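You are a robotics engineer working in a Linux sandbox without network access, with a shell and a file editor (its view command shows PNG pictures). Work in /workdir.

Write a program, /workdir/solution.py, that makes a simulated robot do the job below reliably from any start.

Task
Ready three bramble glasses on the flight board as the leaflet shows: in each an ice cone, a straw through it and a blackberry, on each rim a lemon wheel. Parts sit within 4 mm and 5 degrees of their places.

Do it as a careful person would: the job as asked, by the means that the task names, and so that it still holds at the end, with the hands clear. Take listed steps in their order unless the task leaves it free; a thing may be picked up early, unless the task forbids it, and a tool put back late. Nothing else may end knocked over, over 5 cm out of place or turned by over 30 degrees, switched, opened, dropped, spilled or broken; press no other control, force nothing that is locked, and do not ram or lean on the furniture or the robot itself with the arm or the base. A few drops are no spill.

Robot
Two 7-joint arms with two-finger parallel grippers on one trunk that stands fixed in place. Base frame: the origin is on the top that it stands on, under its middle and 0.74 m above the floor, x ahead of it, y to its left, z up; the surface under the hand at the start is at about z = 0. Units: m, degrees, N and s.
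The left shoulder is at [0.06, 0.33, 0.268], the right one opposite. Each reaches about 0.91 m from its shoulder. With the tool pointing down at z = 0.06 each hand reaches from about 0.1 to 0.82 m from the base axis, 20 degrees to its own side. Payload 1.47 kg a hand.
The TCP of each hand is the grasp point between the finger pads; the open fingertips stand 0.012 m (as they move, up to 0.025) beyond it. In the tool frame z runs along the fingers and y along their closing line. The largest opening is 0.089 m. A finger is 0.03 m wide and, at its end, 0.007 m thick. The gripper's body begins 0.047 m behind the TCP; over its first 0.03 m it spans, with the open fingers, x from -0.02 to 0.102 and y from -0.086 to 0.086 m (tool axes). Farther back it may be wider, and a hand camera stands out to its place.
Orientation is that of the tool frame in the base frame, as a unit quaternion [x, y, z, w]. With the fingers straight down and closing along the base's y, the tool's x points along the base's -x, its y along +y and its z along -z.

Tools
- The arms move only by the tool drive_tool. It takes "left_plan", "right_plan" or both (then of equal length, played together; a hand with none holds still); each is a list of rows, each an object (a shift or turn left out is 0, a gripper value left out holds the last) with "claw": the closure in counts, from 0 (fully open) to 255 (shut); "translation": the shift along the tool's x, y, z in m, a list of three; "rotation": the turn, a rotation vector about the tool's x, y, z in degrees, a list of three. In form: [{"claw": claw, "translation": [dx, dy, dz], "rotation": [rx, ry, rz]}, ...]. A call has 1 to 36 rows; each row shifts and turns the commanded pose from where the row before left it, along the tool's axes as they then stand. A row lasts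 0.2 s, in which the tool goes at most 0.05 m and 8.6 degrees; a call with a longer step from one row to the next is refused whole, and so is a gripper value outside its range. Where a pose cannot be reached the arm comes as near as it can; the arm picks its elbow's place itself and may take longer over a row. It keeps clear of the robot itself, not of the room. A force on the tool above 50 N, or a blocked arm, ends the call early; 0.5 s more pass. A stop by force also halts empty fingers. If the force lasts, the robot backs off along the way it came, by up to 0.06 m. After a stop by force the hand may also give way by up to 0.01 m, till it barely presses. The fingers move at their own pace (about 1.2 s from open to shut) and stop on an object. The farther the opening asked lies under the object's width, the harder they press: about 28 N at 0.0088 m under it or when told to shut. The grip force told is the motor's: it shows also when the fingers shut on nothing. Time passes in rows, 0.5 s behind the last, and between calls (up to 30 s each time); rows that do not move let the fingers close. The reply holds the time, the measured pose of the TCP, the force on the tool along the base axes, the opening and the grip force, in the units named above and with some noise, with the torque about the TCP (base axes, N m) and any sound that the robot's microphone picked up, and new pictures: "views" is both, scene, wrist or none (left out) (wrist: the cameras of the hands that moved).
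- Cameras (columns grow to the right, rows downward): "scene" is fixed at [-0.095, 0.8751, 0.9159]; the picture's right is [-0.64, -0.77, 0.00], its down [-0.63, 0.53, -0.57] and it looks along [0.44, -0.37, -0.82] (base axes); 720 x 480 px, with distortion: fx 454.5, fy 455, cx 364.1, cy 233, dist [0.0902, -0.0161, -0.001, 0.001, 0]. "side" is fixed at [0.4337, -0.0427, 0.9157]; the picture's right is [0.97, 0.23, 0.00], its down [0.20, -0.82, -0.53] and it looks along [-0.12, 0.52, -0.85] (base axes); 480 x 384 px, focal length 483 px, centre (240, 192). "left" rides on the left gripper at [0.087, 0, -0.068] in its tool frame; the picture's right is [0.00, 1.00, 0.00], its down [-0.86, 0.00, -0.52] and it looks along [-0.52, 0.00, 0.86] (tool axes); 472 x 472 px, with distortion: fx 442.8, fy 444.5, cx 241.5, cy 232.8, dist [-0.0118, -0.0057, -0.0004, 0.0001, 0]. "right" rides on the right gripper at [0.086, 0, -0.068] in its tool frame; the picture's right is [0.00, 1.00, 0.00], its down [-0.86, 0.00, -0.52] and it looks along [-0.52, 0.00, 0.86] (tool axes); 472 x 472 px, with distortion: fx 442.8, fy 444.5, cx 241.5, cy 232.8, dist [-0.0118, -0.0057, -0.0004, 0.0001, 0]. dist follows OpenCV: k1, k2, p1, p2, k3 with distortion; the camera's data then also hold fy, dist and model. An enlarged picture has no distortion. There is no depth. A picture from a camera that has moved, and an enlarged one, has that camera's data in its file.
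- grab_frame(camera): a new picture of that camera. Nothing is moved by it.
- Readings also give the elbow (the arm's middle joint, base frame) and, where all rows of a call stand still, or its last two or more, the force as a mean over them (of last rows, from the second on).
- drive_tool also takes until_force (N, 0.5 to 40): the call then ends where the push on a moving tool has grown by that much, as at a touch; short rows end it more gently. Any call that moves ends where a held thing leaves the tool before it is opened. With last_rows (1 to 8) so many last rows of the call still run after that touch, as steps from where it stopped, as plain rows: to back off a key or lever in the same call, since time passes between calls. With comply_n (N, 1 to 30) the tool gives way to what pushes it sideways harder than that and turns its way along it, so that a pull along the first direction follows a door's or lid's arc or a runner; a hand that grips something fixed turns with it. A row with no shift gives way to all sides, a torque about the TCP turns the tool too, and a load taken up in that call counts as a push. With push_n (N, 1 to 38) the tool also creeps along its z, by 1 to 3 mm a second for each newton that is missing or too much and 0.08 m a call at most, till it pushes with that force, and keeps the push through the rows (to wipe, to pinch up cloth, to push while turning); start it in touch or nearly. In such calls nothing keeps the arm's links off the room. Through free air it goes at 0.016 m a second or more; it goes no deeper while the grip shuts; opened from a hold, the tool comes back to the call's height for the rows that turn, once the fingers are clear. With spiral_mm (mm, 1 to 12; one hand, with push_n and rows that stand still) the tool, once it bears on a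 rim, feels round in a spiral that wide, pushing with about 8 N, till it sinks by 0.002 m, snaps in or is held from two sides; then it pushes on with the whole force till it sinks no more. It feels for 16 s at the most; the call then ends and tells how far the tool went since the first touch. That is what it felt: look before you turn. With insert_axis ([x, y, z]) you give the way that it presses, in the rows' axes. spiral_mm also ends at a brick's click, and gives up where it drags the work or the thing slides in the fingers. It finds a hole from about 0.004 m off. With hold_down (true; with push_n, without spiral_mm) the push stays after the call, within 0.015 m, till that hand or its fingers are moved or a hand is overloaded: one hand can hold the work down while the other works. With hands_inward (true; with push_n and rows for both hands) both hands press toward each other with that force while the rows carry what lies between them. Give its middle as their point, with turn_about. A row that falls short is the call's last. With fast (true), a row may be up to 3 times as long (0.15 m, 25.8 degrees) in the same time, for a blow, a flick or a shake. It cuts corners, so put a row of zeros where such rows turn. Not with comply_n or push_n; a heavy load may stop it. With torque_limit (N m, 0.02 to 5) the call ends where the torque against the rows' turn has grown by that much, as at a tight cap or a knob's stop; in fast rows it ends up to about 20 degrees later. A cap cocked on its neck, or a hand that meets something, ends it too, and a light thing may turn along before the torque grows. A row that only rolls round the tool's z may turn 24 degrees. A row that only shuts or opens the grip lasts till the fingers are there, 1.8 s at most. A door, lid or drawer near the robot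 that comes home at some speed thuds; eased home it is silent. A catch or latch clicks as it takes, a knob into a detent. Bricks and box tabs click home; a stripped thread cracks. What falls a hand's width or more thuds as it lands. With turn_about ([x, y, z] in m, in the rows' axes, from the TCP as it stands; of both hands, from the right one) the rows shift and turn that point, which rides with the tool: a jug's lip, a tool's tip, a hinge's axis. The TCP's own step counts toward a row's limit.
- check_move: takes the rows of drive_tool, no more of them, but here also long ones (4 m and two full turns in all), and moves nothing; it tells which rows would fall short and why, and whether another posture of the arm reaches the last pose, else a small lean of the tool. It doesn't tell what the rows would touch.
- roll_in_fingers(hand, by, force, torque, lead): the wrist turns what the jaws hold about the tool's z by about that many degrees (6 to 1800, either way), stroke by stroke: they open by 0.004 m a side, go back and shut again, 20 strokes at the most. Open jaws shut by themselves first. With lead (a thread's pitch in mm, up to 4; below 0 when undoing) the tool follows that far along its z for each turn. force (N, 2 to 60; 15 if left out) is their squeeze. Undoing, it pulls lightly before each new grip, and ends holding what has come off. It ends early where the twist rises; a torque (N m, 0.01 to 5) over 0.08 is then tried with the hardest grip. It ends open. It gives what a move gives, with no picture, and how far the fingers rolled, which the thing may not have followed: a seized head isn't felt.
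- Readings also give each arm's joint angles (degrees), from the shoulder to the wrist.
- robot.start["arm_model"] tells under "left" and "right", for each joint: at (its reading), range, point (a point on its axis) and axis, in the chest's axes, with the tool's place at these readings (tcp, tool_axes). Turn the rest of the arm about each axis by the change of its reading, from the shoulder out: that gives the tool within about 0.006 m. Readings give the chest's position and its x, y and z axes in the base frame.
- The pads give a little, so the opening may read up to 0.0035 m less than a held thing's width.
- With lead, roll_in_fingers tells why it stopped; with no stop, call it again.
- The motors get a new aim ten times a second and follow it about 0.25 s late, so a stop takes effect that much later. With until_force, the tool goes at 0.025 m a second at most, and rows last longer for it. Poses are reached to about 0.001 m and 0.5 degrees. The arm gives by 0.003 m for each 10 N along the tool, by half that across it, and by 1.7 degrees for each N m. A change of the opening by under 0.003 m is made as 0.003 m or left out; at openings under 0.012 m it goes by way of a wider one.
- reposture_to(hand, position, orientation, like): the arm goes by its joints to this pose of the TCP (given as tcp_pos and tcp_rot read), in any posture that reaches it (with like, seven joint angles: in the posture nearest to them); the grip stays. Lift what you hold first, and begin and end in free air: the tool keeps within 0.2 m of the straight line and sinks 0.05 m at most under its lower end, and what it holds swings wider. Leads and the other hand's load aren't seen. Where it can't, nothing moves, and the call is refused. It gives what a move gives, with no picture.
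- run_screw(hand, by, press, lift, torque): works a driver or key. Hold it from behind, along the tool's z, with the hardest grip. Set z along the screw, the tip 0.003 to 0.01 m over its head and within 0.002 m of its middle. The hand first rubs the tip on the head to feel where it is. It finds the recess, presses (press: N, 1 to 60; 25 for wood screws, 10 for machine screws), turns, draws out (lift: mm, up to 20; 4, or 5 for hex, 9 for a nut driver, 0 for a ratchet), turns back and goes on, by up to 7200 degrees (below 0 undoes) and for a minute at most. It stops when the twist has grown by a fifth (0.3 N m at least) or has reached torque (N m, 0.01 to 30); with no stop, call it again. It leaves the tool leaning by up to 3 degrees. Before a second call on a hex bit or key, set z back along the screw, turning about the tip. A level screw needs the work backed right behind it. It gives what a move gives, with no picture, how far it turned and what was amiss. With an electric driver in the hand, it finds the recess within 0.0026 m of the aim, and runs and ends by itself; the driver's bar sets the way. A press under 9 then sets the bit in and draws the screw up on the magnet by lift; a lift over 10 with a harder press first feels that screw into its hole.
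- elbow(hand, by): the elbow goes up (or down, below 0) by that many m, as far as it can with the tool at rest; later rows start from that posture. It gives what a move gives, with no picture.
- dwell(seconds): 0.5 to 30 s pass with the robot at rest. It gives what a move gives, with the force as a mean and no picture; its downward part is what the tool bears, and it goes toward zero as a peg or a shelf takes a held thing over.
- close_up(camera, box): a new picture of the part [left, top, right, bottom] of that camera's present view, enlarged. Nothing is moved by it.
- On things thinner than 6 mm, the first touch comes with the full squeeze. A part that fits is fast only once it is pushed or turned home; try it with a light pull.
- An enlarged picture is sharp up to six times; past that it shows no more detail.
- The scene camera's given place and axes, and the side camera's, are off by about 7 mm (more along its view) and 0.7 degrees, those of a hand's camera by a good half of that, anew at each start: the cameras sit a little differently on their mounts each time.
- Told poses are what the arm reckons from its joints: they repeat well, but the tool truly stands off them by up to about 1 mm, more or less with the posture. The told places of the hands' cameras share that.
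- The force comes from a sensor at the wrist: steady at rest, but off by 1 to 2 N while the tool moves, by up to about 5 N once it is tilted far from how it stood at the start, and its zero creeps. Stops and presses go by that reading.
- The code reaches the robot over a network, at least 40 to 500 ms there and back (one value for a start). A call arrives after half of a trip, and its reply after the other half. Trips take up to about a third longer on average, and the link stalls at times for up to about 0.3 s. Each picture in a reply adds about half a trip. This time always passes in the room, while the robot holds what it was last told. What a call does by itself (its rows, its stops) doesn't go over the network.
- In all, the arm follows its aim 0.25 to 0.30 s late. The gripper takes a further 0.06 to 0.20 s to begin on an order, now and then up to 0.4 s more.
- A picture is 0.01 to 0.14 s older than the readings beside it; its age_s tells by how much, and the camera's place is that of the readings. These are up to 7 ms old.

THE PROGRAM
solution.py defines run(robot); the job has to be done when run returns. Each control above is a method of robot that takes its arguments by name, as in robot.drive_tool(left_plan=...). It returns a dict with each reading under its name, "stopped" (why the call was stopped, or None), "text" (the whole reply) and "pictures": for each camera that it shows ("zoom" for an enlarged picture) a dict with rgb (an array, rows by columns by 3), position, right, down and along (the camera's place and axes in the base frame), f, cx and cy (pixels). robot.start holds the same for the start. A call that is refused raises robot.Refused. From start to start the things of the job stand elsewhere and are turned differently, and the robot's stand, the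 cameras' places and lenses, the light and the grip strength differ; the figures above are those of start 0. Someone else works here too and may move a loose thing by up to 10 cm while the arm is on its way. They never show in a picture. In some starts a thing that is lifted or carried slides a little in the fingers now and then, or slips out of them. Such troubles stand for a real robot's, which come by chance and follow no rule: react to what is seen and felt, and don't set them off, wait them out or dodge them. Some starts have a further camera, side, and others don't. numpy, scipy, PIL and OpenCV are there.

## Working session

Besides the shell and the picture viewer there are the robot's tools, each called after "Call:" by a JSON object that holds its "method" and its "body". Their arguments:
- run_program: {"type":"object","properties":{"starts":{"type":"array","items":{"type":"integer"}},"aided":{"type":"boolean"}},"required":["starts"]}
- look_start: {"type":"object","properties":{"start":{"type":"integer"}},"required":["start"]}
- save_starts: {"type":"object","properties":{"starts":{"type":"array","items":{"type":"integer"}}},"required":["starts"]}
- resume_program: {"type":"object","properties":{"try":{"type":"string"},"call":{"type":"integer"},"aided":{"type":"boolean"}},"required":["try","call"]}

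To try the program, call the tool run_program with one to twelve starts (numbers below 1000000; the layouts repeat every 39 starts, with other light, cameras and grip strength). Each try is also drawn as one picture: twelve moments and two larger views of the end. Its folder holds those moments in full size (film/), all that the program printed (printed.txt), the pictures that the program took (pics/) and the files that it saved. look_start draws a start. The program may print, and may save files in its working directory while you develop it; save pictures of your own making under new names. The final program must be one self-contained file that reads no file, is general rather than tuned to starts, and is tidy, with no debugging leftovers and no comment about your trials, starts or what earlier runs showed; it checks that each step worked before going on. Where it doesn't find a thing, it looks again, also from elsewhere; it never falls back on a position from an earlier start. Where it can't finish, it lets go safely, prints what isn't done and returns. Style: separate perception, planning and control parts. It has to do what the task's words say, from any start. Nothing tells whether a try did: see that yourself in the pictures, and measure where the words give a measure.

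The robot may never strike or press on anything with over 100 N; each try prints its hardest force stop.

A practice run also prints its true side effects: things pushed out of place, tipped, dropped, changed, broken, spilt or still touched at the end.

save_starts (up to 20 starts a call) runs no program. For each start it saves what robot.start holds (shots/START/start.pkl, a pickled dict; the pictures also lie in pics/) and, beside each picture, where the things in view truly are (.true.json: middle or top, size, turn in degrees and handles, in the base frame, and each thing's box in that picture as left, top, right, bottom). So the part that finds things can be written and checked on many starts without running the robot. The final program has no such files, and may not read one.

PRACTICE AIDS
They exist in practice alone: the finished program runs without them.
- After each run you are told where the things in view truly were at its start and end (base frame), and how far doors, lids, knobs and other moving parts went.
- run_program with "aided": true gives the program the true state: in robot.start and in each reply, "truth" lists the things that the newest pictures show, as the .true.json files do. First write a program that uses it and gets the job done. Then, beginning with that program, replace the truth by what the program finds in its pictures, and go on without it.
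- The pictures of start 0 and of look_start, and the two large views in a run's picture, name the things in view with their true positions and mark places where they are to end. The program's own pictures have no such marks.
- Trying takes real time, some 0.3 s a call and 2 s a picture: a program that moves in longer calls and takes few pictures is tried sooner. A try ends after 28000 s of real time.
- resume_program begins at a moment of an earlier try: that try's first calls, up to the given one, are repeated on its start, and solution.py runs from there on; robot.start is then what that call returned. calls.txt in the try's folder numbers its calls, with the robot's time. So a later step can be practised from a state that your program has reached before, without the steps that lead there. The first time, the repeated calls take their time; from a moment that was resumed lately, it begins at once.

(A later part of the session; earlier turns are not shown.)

```bash
cd /workdir && ls parts dev && wc -l parts/*.py dev/*.py && cat parts/00_head.py parts/10_geometry.py parts/20_view.py parts/21_room.py
```

```text
dev:
base.py
build.py
cam.py
carve.py
data.py
exp1.py
exp2.py
exp3.py
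exp4.py
exp4h.py
exp5.py
feas.py
fit2.py
fitself.py
job_aided.py
kin.py
kin0.py
lay.py
m_a.jpg
m_b.jpg
meas.py
mont.py
mounts.pkl
ov.py
p1.txt
p2.txt
plantest.py
room.py
selfdata.pkl
sol.py
summ.py
t.py
tcal.py
tsearch.py
v.jpg
v.png

parts:
00_head.py
10_geometry.py
20_view.py
21_room.py
22_search.py
23_fit.py
30_planning.py
35_handling.py
40_control.py
    52 parts/00_head.py
   115 parts/10_geometry.py
   104 parts/20_view.py
    23 parts/21_room.py
   129 parts/22_search.py
   177 parts/23_fit.py
   340 parts/30_planning.py
   101 parts/35_handling.py
   122 parts/40_control.py
    32 dev/base.py
     5 dev/build.py
    23 dev/cam.py
    34 dev/carve.py
    37 dev/data.py
   102 dev/exp1.py
    81 dev/exp2.py
    25 dev/exp3.py
    27 dev/exp4.py
    15 dev/exp4h.py
    14 dev/exp5.py
    32 dev/feas.py
    35 dev/fit2.py
    24 dev/fitself.py
   169 dev/job_aided.py
    57 dev/kin.py
    16 dev/kin0.py
    28 dev/lay.py
    37 dev/meas.py
    14 dev/mont.py
    24 dev/ov.py
    48 dev/plantest.py
    21 dev/room.py
  1163 dev/sol.py
    11 dev/summ.py
    14 dev/t.py
    26 dev/tcal.py
    13 dev/tsearch.py
  3290 total
"""Readies three bramble glasses on the flight board, in the order that the leaflet shows.

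Parts of this file: measures, geometry, perception, planning, control, and the job itself.
Lengths are in m, angles in rad unless a name says otherwise; places are in the base frame.
"""
from dataclasses import dataclass, replace

import cv2
import numpy as np
from scipy import ndimage
from scipy.optimize import least_squares
from scipy.spatial.transform import Rotation

# ======================================================================================
# Measures of the parts, and their places according to the leaflet
# ======================================================================================

BOARD_LENGTH, BOARD_WIDTH, BOARD_TOP = 0.33, 0.11, 0.018
SEAT_PITCH, SEAT_RADIUS, SEAT_FLOOR = 0.11, 0.0372, 0.011
GLASS_HEIGHT, RIM_RADIUS, LIP_RADIUS = 0.096, 0.0396, 0.0012
CONE_HEIGHT, CONE_FOOT_RADIUS, CONE_TOP_RADIUS, FUNNEL_RADIUS = 0.1, 0.028, 0.0108, 0.0062
STRAW_LENGTH, STRAW_RADIUS = 0.16, 0.003
WHEEL_RADIUS, WHEEL_THICKNESS, SLOT_END = 0.021, 0.007, 0.002
BERRY_AXES = np.array([0.011, 0.0095, 0.009])

RIM_HEIGHT = SEAT_FLOOR + GLASS_HEIGHT      # of a seated glass


@dataclass(frozen=True, eq=False)
class Kind:
    """A kind of part. Its own z is up when it stands; the origin is its middle."""
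    name: str
    stock_height: float     # of its middle, where it is laid out
    final_height: float     # of its middle, when it is in place
    offset: float           # of its place from the glass's axis
    bearing: float          # of its place, from the board's long axis
    posts: tuple            # upright cylinders that cover it: x, radius, top
    balls: tuple            # balls that cover it: x, z, radius


GLASS = Kind("glass", 0.048, 0.059, 0.0, 0.0, ((0, 0.041, 0.048),), ((0, -0.026, 0.043), (0, 0.026, 0.046)))
CONE = Kind("ice cone", 0.054, 0.076, 0.0, 0.0,
            ((0, 0.0125, 0.05), (0, 0.0155, 0.04), (0, 0.021, 0.022), (0, 0.029, -0.01)),
            ((0, -0.037, 0.031), (0, 0, 0.024), (0, 0.035, 0.017)))
STRAW = Kind("straw", 0.088, 0.106, 0.0, 0.0, ((0, 0.004, 0.08),),
             tuple((0, z, 0.005) for z in np.arange(-0.077, 0.08, 0.014)))
WHEEL = Kind("lemon wheel", 0.032, 0.105, RIM_RADIUS, np.radians(34.4),
             tuple((x, 0.005, top) for x, top in ((-0.017, 0.015), (-0.008, 0.021), (0, 0.021), (0.008, 0.021),
                                                  (0.017, 0.015))), ((0, 0, 0.021),))
BERRY = Kind("blackberry", 0.013, 0.085, 0.027, np.radians(241.5), ((0, 0.011, 0.009),), ((0, 0, 0.011),))
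KINDS = (GLASS, CONE, STRAW, WHEEL, BERRY)      # in the leaflet's order

# ======================================================================================
# Geometry
# ======================================================================================

UP = np.array([0.0, 0.0, 1.0])


def plane_rotation(angle, i, j):
    angle = np.asarray(angle, float)
    m = np.zeros(angle.shape + (3, 3))
    m[..., 3 - i - j, 3 - i - j] = 1
    m[..., i, i] = m[..., j, j] = np.cos(angle)
    m[..., j, i] = np.sin(angle)
    m[..., i, j] = -np.sin(angle)
    return m


def rot_y(angle):
    return plane_rotation(angle, 2, 0)


def rot_z(angle):
    return plane_rotation(angle, 0, 1)


def rotvec_of(matrix):
    return Rotation.from_matrix(matrix).as_rotvec()


def matrix_of(rotvec):
    return Rotation.from_rotvec(rotvec).as_matrix()


def wrap(angle, period=2 * np.pi):
    return (angle + period / 2) % period - period / 2


def unit(v):
    return v / np.linalg.norm(v, axis=-1, keepdims=True)


def heading(angle):
    """The level unit vector(s) at this bearing."""
    return np.stack([np.cos(angle), np.sin(angle), np.zeros_like(angle, float)], -1)


def bearing(v):
    return np.arctan2(v[..., 1], v[..., 0])


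def at_height(point, z):
    return np.array([point[0], point[1], z])


def level_distance(a, b):
    return float(np.hypot(a[0] - b[0], a[1] - b[1]))


def tool_axes(camera_bearing, lean=0.0):
    """Fingers down, the camera toward `camera_bearing`, the wrist leaning that way by `lean`."""
    return rot_z(camera_bearing) @ rot_y(lean) @ np.diag([1.0, -1.0, -1.0])


@dataclass(eq=False)
class Pose:
    pos: np.ndarray
    rot: np.ndarray

    def __matmul__(self, other):
        return Pose(self.pos + self.rot @ other.pos, self.rot @ other.rot)

    def inverse(self):
        return Pose(-self.pos @ self.rot, self.rot.T)

    def apply(self, points):
        return self.pos + np.asarray(points) @ self.rot.T

    def shifted(self, by):
        return Pose(self.pos + by, self.rot)

    @property
    def yaw(self):
        return float(bearing(self.rot[:, 0]))

    @property
    def tilt(self):
        return float(np.arccos(np.clip(self.rot[2, 2], -1, 1)))


def standing(pos, yaw=0.0):
    return Pose(np.asarray(pos, float), rot_z(yaw))


@dataclass(eq=False)
class Part:
    kind: Kind
    pose: Pose

    @property
    def pos(self):
        return self.pose.pos

    def balls(self):
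        shape = np.array(self.kind.balls)
        return np.c_[self.pose.apply(shape[:, [0, 0, 1]] * [1, 0, 1]), shape[:, 2]]

    def posts(self):
        if self.pose.tilt > 0.2:
            balls = self.balls()
            return np.c_[balls[:, :2], balls[:, 3], balls[:, 2] + balls[:, 3]]
        shape = np.array(self.kind.posts)
        tops = self.pose.apply(shape[:, [0, 0, 2]] * [1, 0, 1])
        return np.c_[tops[:, :2], shape[:, 1], tops[:, 2]]


# ======================================================================================
# Perception: pictures
# ======================================================================================

def ramp(value, low, high):
    """0 at `low`, 1 at `high`, and level beyond both."""
    return np.clip((value - low) / (high - low), 0, 1)


COLOURS = {
    "wood": lambda red, warm: ramp(np.hypot(red, warm * np.where(warm > 0, 0.5, 1)), 0.15, 0.08),
    "brown": lambda red, warm: ramp(np.hypot(red + 0.02, warm + 0.18), 0.15, 0.07),
    "pale": lambda red, warm: ramp(np.hypot(red + 0.24, warm + 0.33), 0.25, 0.12),
    "yellow": lambda red, warm: ramp(warm - red, 0.15, 0.6),
    "purple": lambda red, warm: ramp(red - warm, 0.35, 1.1),
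}


class Camera:
    """What has been learnt about a hand camera: how it sits on its mount, and how it renders the table's wood."""

    def __init__(self):
        self.mount = np.zeros(6)            # shift and rotation vector, in tool axes
        self.wood = np.array([0.26, 0.34])  # log(red / green), log(green / blue)


class View:
    """A hand camera's picture, freed of distortion."""

    def __init__(self, camera, picture, tool, opening):
        self.camera, self.tool, self.opening = camera, tool, opening
        self.channels = {}
        self.told = Pose(np.array(picture["position"]), np.array([picture[k] for k in ("right", "down", "along")]).T)
        self.lens = np.array([[picture["f"], 0, picture["cx"]], [0, picture.get("fy", picture["f"]), picture["cy"]],
                              [0, 0, 1.0]])
        rgb = np.ascontiguousarray(picture["rgb"][..., :3], np.uint8)
        self.size = rgb.shape[1::-1]
        warp = cv2.initUndistortRectifyMap(self.lens, np.array(picture.get("dist", np.zeros(5)), float), None,
                                           self.lens, self.size, cv2.CV_32FC1)
        self.rgb = cv2.remap(rgb, *warp, cv2.INTER_CUBIC, borderMode=cv2.BORDER_REPLICATE)
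        self.seen = cv2.remap(np.ones(rgb.shape[:2], np.uint8), *warp, cv2.INTER_NEAREST)
        half, tip = opening / 2, fingertip_reach(opening)
        finger = np.array([[x * wide, half + y, tip - back] for x in (-1, 1) for wide, y, back in (
            (0.016, -0.0002, -0.0007), (0.016, 0.009, -0.0007), (0.017, 0.016, 0.012), (0.022, 0.045, 0.06),
            (0.022, -0.0002, 0.06))])
        for side in (1, -1):
            corners = self.project(tool.apply(finger * [1, side, 1])).astype(np.float32)
            cv2.fillConvexPoly(self.seen, np.round(cv2.convexHull(corners)).astype(np.int32), 0)

    def eye(self, mount=None):
        """The camera's true pose."""
        mount = self.camera.mount if mount is None else mount
        return Pose(self.told.pos + self.tool.rot @ mount[:3], matrix_of(self.tool.rot @ mount[3:]) @ self.told.rot)

    def project(self, points, mount=None):
        rays = self.eye(mount).inverse().apply(points) @ self.lens.T
        return rays[..., :2] / np.maximum(rays[..., 2:], 1e-3)

    def depth(self, points):
        return self.eye().inverse().apply(points)[..., 2]

    def pixel_size(self, points):
        """The length that one pixel covers at the points."""
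        return np.maximum(self.depth(points), 0.02) / self.lens[0, 0]

    def shows(self, points):
        return np.isfinite(sample(self.masked(np.zeros(self.seen.shape, np.float32)), self.project(points)))

    def masked(self, image):
        return np.where(self.seen > 0, image, np.nan).astype(np.float32)

    def logs(self, blur):
        return np.log(cv2.GaussianBlur(self.rgb.astype(np.float32), (0, 0), blur) + 8)

    def tints(self):
        """How much redder and how much less blue than the table's wood each pixel is."""
        logs = self.logs(0.9)
        return logs[..., 0] - logs[..., 1] - self.camera.wood[0], logs[..., 1] - logs[..., 2] - self.camera.wood[1]

    def channel(self, name):
        """The log of the brightness, or a measure of one colour; NaN where the fingers hide the scene."""
        if name not in self.channels:
            self.channels[name] = self.masked(self.logs(0.6).mean(2) if name == "light" else COLOURS[name](*self.tints()))
        return self.channels[name]


def sample(image, pixels):
    """The image's values at the pixels (..., 2); NaN outside it."""
    flat = np.asarray(pixels, np.float32).reshape(-1, 2)
    values = ndimage.map_coordinates(image, flat[:, ::-1].T, order=1, cval=np.nan)
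    return values.reshape(np.shape(pixels)[:-1])


def learn_wood(camera, views):
    """Sets the camera's idea of the wood to the commonest tint near the one it had."""
    for reach in (0.25, 0.15, 0.1):
        tints = np.concatenate([np.stack(view.tints(), -1)[view.seen > 0][::17] for view in views])
        near = tints[np.linalg.norm(tints, axis=1) < reach]
        if len(near) > 200:
            camera.wood = camera.wood + np.median(near, 0)
    for view in views:
        view.channels.clear()


class Room:
    """The free part of the table, as far as it was seen: the side wall, the easels, the back wall."""
    EASEL_SLOPE, EASEL_TOP, CLUTTER_TOP, HOLDER_TOP = 0.57, 0.3, 0.19, 0.03
    YS = np.arange(-1.0, 1.3, 0.01)

    def __init__(self):
        self.wall_y = 0.48
        self.back_x = 0.66
        self.free_x = np.full(len(self.YS), 0.47)   # for each y, how far ahead the table is bare
        self.clutter_y = 2.0                        # to the right of this, unknown things may stand

    def gap(self, centres, radii):
        """The least gap (n) between balls (n, k, 3) and the room. Only thin parts may come down to the table."""
        x, y, z = centres[..., 0], centres[..., 1], centres[..., 2]
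        column = np.clip(np.round((y - self.YS[0]) / 0.01).astype(int), 0, len(self.YS) - 1)
        free_x = ndimage.minimum_filter1d(self.free_x, 7)[column]
        easel = np.maximum((free_x + self.EASEL_SLOPE * z - x) / np.hypot(1, self.EASEL_SLOPE), z - self.EASEL_TOP)
        clutter = np.maximum(y - self.clutter_y, z - self.CLUTTER_TOP)
        floor = z - np.where(radii >= 0.02, self.HOLDER_TOP, -0.03)
        gap = np.min([self.wall_y - y, self.back_x - x, easel, clutter, floor], 0)
        return (gap - radii).min(-1)
```

```bash
cd /workdir && cat parts/22_search.py parts/23_fit.py
```

```text
# ======================================================================================
# Perception: searching the table
# ======================================================================================

class Grid:
    """Square cells over a stretch of the table; rows run along x, columns along y."""

    def __init__(self, low, high, cell=0.0015):
        self.low, self.cell = np.array(low[:2], float), cell
        self.shape = tuple(np.ceil((np.array(high[:2]) - self.low) / cell).astype(int))

    def places(self, index):
        return self.low + self.cell * np.asarray(index)

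    def warp(self, view, image, z):
        """The picture as it falls on the level plane at height z."""
        eye = view.eye()
        plane = np.array([[0, self.cell, 0], [self.cell, 0, 0], at_height(self.low, z) - eye.pos]).T
        return cv2.warpPerspective(image, view.lens @ eye.rot.T @ plane, self.shape[::-1], borderValue=np.nan,
                                   flags=cv2.INTER_LINEAR | cv2.WARP_INVERSE_MAP)

    def offsets(self, reach):
        steps = np.arange(-int(reach / self.cell) - 1, int(reach / self.cell) + 2) * self.cell
        return np.meshgrid(steps, steps, indexing="ij")

    def ring(self, inner, outer):
        radius = np.hypot(*self.offsets(outer))
        return (ramp(radius - inner, -self.cell / 2, self.cell / 2) if inner else 1) * ramp(
            radius - outer, self.cell / 2, -self.cell / 2)

    def mean(self, plan, kernel, least=0.7):
        """The plan's mean under the kernel, where at least that share of it was seen."""
        kernel, seen = (kernel / kernel.sum()).astype(np.float32), np.isfinite(plan)
        total, share = (cv2.filter2D(p.astype(np.float32), -1, kernel, borderType=cv2.BORDER_CONSTANT)
                        for p in (np.where(seen, plan, 0), seen))
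        return np.where(share > least, total / np.maximum(share, least), np.nan)

    def ring_mean(self, plan, inner, outer, least=0.7):
        return self.mean(plan, self.ring(inner, outer), least)

    def widest(self, plan, radius):
        """The greatest value within the radius; NaN stays."""
        grown = cv2.dilate(np.nan_to_num(plan, nan=-9.0).astype(np.float32), (self.ring(0, radius) > 0.5).astype(np.uint8))
        return np.where(np.isfinite(plan), grown, np.nan)


def glass_score(grid, view, z):
    """A thin dark ring at the height of the rim."""
    light = grid.warp(view, view.channel("light"), z + GLASS_HEIGHT / 2)
    lines = ramp(-grid.widest(-grid.widest(light, 0.004), 0.004) - light, 0.04, 0.25)
    rim, inside, outside = (grid.ring_mean(lines, RIM_RADIUS + a, RIM_RADIUS + b)
                            for a, b in ((-0.001, 0.001), (-0.006, -0.0035), (0.0035, 0.006)))
    return 1.4 * (rim - (inside + outside) / 2)


def cone_score(grid, view, z):
    """A grey hole in a pale ring, above a pale body."""
    light, pale = (grid.warp(view, view.channel(name), z + CONE_HEIGHT / 2) for name in ("light", "pale"))
    ring, square = (grid.ring_mean(plan, 0.0072, 0.0095) for plan in (light - 5, (light - 5) ** 2))
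    contrast = ring - 1.5 * np.sqrt(np.abs(square - ring ** 2)) - grid.ring_mean(light - 5, 0, 0.0045)
    body = grid.ring_mean(grid.warp(view, view.channel("pale"), z - 0.02), 0, 0.018, 0.4)
    return (ramp(contrast, 0.02, 0.14) * ramp(contrast, 1.3, 0.9) * ramp(grid.ring_mean(pale, 0, 0.0095), 0.6, 0.95)
            * ramp(body, 0.2, 0.6))


def straw_score(grid, view, z):
    """Something thin and purple at every height."""
    thin = []
    for height in z + np.linspace(-0.04, 0.075, 6):
        purple = grid.warp(view, view.channel("purple"), height)
        thin.append(grid.widest(purple - grid.widest(-grid.widest(-purple, 0.008), 0.008), 0.003))
    return 1.3 * np.mean(np.sort(thin, 0)[:4], 0)


def wheel_score(grid, view, z):
    """Yellow at the top of the rind and at the middle, and not much of it all round."""
    top, middle = (grid.warp(view, view.channel("yellow"), z + rise) for rise in (WHEEL_RADIUS - 0.002, 0))
    return (np.sqrt(np.abs(grid.ring_mean(top, 0, 0.004) * grid.ring_mean(middle, 0, 0.004)))
            * ramp(grid.ring_mean(top, 0, 0.018), 0.05, 0.3) * ramp(grid.ring_mean(middle, 0.027, 0.033), 0.45, 0.25))


def berry_score(grid, view, z):
    """A black spot of its size, with light all round."""
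    light = grid.warp(view, view.channel("light"), z)
    darkest = -grid.widest(-grid.ring_mean(light, 0, 0.003), 0.001)
    around = grid.ring(0.0145, 0.0155) > 0.3
    around = -cv2.dilate(np.nan_to_num(-darkest, nan=-9.0).astype(np.float32), around.astype(np.uint8))
    contrast = around - grid.ring_mean(light, 0.004, 0.008, 0.95)
    return ramp(contrast, 0.1, 0.9) * ramp(grid.ring_mean(grid.warp(view, view.channel("purple"), z), 0, 0.008), 0.4, 0.2)


SCORES = {GLASS: glass_score, CONE: cone_score, STRAW: straw_score, WHEEL: wheel_score, BERRY: berry_score}


def fused(plans):
    """The mean over the views that show each cell; one view alone counts for less."""
    seen = np.isfinite(plans).sum(0)
    return np.nansum(plans, 0) / (seen + 0.5)


def search(kind, views, grid, z, slack):
    """Likely places of standing parts with their middles at height z: (score, place), the best first."""
    score = fused([grid.widest(SCORES[kind](grid, view, z), slack) for view in views])
    score = cv2.GaussianBlur(score, (0, 0), max(slack / grid.cell / 2, 0.7))
    found, apart = [], 0.06 if kind is GLASS else 0.03 if kind in (CONE, WHEEL) else 0.018
    while len(found) < 8 and score.max() > 0.1:
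        index = np.unravel_index(score.argmax(), score.shape)
        found.append((float(score[index]), at_height(grid.places(index), z)))
        cv2.circle(score, (int(index[1]), int(index[0])), int(apart / grid.cell), 0, -1)
    return found


def search_board(views, grid):
    """The board's likeliest pose, and its score: a brown oblong with bare wood round it."""
    brown, wood = (fused([grid.warp(view, view.channel(name), BOARD_TOP) for view in views]) for name in ("brown", "wood"))
    x, y = grid.offsets(0.2)
    best = (-np.inf, None)
    for yaw in np.radians(np.arange(0.0, 180, 3)):
        out = np.maximum(np.abs(x * np.cos(yaw) + y * np.sin(yaw)) - BOARD_LENGTH / 2,
                         np.abs(y * np.cos(yaw) - x * np.sin(yaw)) - BOARD_WIDTH / 2)
        inside, border = out < 0, (out > 0.003) & (out < 0.02)
        kernel = (inside / inside.sum() - border / border.sum()).astype(np.float32)
        score = cv2.filter2D((brown - wood / 2).astype(np.float32), -1, kernel)
        index = np.unravel_index(score.argmax(), score.shape)
        if score[index] > best[0]:
            best = (float(score[index]), standing(at_height(grid.places(index), BOARD_TOP / 2), yaw))
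    return best


# ======================================================================================
# Perception: fitting outlines
# ======================================================================================

def circle(radius, z, count=48):
    return heading(np.arange(count) * 2 * np.pi / count) * radius + z * UP


BOARD_SOLID = np.array([[x * BOARD_LENGTH, y * BOARD_WIDTH, z * BOARD_TOP]
                        for x in (-0.5, 0.5) for y in (-0.5, 0.5) for z in (-0.5, 0.5)])
CONE_SOLID = np.vstack([circle(CONE_FOOT_RADIUS, -CONE_HEIGHT / 2), circle(CONE_TOP_RADIUS, CONE_HEIGHT / 2)])
STRAW_SOLID = np.vstack([circle(STRAW_RADIUS, z * STRAW_LENGTH, 12) for z in (-0.5, 0.5)])
WHEEL_SOLID = np.vstack([circle(WHEEL_RADIUS, y * WHEEL_THICKNESS)[:, [0, 2, 1]] for y in (-0.5, 0.5)])
BERRY_SOLID = np.vstack([circle(np.cos(a), np.sin(a), 32) for a in np.linspace(-1.5, 1.5, 17)]) * BERRY_AXES


@dataclass
class Trace:
    """Points of an outline in the part's frame, with their outward normals in one picture."""
    view: View
    points: np.ndarray
    normals: np.ndarray
    cues: tuple             # (channel, sign, offset): `sign` times the channel falls outward at that offset
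    weight: float = 1.0

    def responses(self, pose, steps):
        """How well the picture shows the outline (0 to 1), so many pixels outward; NaN where it is hidden."""
        pixels, total = self.view.project(pose.apply(self.points)), 0
        size = self.view.pixel_size(pose.apply(self.points))[:, None]
        for channel, sign, offset in self.cues:
            inner, outer = (sample(self.view.channel(channel), pixels[:, None] + self.normals[:, None]
                                   * (steps + offset / size + side)[..., None]) for side in (-1.1, 1.1))
            fall = np.abs(inner - outer) if sign == 0 else np.maximum(sign * (inner - outer), 0)
            total = total + fall / (fall + (0.1 if channel == "light" else 0.25))
        return total / len(self.cues)


def ring_trace(view, pose, points, cues, weight=1.0):
    pixels = view.project(pose.apply(points))
    along = np.roll(pixels, -1, 0) - np.roll(pixels, 1, 0)
    normals = unit(along[:, ::-1] * [1, -1] + 1e-9)
    return Trace(view, points, normals * np.sign(np.sum(normals * (pixels - pixels.mean(0)))), cues, weight)


def silhouette_trace(view, pose, solid, cues, weight=1.0, count=80):
    """The outline of a convex solid; half of the points go by its length, half by its bending."""
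    pixels = view.project(pose.apply(solid))
    first = cv2.convexHull(pixels.astype(np.float32), returnPoints=False)[:, 0]
    second = np.roll(first, -1)
    along = pixels[second] - pixels[first]
    length, bend = np.linalg.norm(along, axis=1), np.abs(wrap(bearing(along) - np.roll(bearing(along), 1)))
    ends = np.r_[0, np.cumsum(length / length.sum() + (bend + np.roll(bend, -1)) / (2 * bend.sum()))]
    place = np.interp((np.arange(count) + 0.5) * 2 / count, ends, np.arange(len(ends)))
    edge, share = place.astype(int), (0.1 + 0.8 * (place % 1))[:, None]
    normals = unit(along[edge, ::-1] * [1, -1] + 1e-9)
    return Trace(view, solid[first[edge]] * (1 - share) + solid[second[edge]] * share, normals, cues, weight)


def glass_traces(view, pose):
    lip = (("light", 1, -LIP_RADIUS), ("light", -1, LIP_RADIUS))
    return [ring_trace(view, pose, circle(RIM_RADIUS, GLASS_HEIGHT / 2 - LIP_RADIUS, 96), lip)]


def cone_traces(view, pose):
    return [ring_trace(view, pose, circle(FUNNEL_RADIUS, CONE_HEIGHT / 2), (("light", -1, 0),)),
            ring_trace(view, pose, circle(CONE_TOP_RADIUS, CONE_HEIGHT / 2), (("light", 0, 0),)),
            silhouette_trace(view, pose, CONE_SOLID, (("light", 0, 0),), 0.5)]


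def straw_traces(view, pose):
    return [silhouette_trace(view, pose, STRAW_SOLID, (("purple", 1, 0),))]


def wheel_traces(view, pose):
    return [silhouette_trace(view, pose, WHEEL_SOLID, (("yellow", 1, 0),))]


def berry_traces(view, pose):
    return [silhouette_trace(view, pose, BERRY_SOLID, (("light", -1, 0),))]


def board_traces(view, pose):
    seats = [ring_trace(view, pose, circle(SEAT_RADIUS, BOARD_TOP / 2) + [k * SEAT_PITCH, 0, 0], (("light", -1, 0),), 0.5)
             for k in (-1, 0, 1)]
    return seats + [silhouette_trace(view, pose, BOARD_SOLID, (("light", -1, 0), ("wood", -1, 0)), count=160)]


TRACES = {GLASS: glass_traces, CONE: cone_traces, STRAW: straw_traces, WHEEL: wheel_traces, BERRY: berry_traces}


def slide(direction, spread):
    """A freedom of a fit: a shift, with the spread to expect."""
    return np.r_[np.asarray(direction) * spread, 0, 0, 0]


def swivel(axis, spread):
    """A freedom of a fit: a turn about an axis through the fit's pivot, with the spread to expect."""
    return np.r_[0, 0, 0, np.asarray(axis) * spread]


def on_table(spread, turn=0.0):
    return [slide((1, 0, 0), spread), slide((0, 1, 0), spread)] + [swivel(UP, turn)] * (turn > 0)


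@dataclass
class Fit:
    pose: Pose
    quality: float      # how well the pictures show the outline there, 0 to 1
    shown: float        # the share of the outline that the best picture has in view
    matches: list       # (trace, pixels found, weights)


def fit_outline(traces_of, views, start, freedoms, pivot=None):
    """Moves a pose along its freedoms till its outline lies on the edges in the pictures.

    The first two or three freedoms are searched over 2.5 spreads; then each point is drawn to its nearest edge."""
    freedoms, pivot = np.array(freedoms), start.pos if pivot is None else pivot

    def pose_at(x):
        twist = x @ freedoms
        turn = matrix_of(twist[3:])
        return Pose(pivot + twist[:3] + turn @ (start.pos - pivot), turn @ start.rot)

    def pixels_at(traces, x):
        return np.concatenate([t.view.project(pose_at(x).apply(t.points)) for t in traces])

    x, count = np.zeros(len(freedoms)), len(freedoms)
    views = [view for view in views if view.depth(start.pos) > 0.04]
    if not views:
        return Fit(start, 0.0, 0.0, [])
    for span, nodes in ((2.5, 21), (0.8, 15), (0, 0), (0, 0)):
        traces = [trace for view in views for trace in traces_of(view, pose_at(x))]
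        normals, pixels = np.concatenate([t.normals for t in traces]), pixels_at(traces, x)
        weights = np.concatenate([np.full(len(t.points), 20 * t.weight / len(t.points)) for t in traces])
        slopes = np.stack([((pixels_at(traces, x + 0.01 * e) - pixels) * normals).sum(1) * 100 for e in np.eye(count)], 1)
        reach = min(4 + span * np.linalg.norm(slopes[:, :3], axis=1).max(), 70)
        steps = np.arange(-int(reach), int(reach) + 0.1, 0.5)
        raw = np.concatenate([t.responses(pose_at(x), steps) for t in traces])
        response, change = np.nan_to_num(raw), np.zeros(count)
        if span:
            searched = min(count, 3)
            trials = np.stack(np.meshgrid(*[np.linspace(-span, span, nodes)] * searched), -1).reshape(-1, searched)
            pace = np.median(np.linalg.norm(slopes[:, :searched], axis=1)) * 2 * span / (nodes - 1)
            wide = ndimage.gaussian_filter1d(ndimage.maximum_filter1d(response, 1 + 2 * int(pace)), 1 + pace / 2)
            columns = np.clip(np.round((trials @ slopes[:, :searched].T - steps[0]) * 2).astype(int), 0, len(steps) - 1)
            score = wide[np.arange(len(wide)), columns] @ weights / weights.sum()
            change[:searched] = trials[np.argmax(score - 0.004 * ((x[:searched] + trials) ** 2).sum(1))]
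        for window in (2.5, 2.0, 1.6) if span else (1.6, 1.3, 1.3, 1.3):
            pull = response ** 6 * np.exp(-0.5 * ((steps - (slopes @ change)[:, None]) / window) ** 2)
            found = (pull @ steps) / (pull.sum(1) + 1e-12)
            trust = weights * pull.max(1) ** (1 / 3) / (1 + ((found - slopes @ change) / window * 2) ** 2) / 0.3 ** 2
            change = np.linalg.solve(slopes.T * trust @ slopes + np.eye(count), slopes.T @ (trust * found) - x)
        x = x + change
    near = np.abs(steps - (slopes @ change)[:, None]) <= 1
    visible = np.isfinite(raw[:, len(steps) // 2])
    quality = float((response * near).max(1) @ (weights * visible) / max(weights @ visible, 1e-6))
    cuts = np.cumsum([len(t.points) for t in traces])[:-1]
    shown = max(part.mean() for part in np.array_split(visible, len(views)))
    return Fit(pose_at(x), quality, float(shown),
               list(zip(traces, np.split(pixels + normals * found[:, None], cuts), np.split(trust * visible, cuts))))


def calibrate(camera, fits):
    """Sets the camera's mount so that its pictures agree on things that stand at known heights."""
    def residuals(x):
        out = [x[:3] / 0.005, x[3:6] / 0.008]
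        for fit, (dx, dy, turn) in zip(fits, x[6:].reshape(-1, 3)):
            pose = Pose(fit.pose.pos + [dx, dy, 0], rot_z(turn) @ fit.pose.rot)
            out.append([turn / 0.05])
            out += [((t.view.project(pose.apply(t.points), x[:6]) - pixels) * t.normals).sum(1) * np.sqrt(weights)
                    for t, pixels, weights in fit.matches]
        return np.concatenate(out)

    solved = least_squares(residuals, np.r_[camera.mount, np.zeros(3 * len(fits))], loss="soft_l1", x_scale=0.003)
    camera.mount = solved.x[:6]
```

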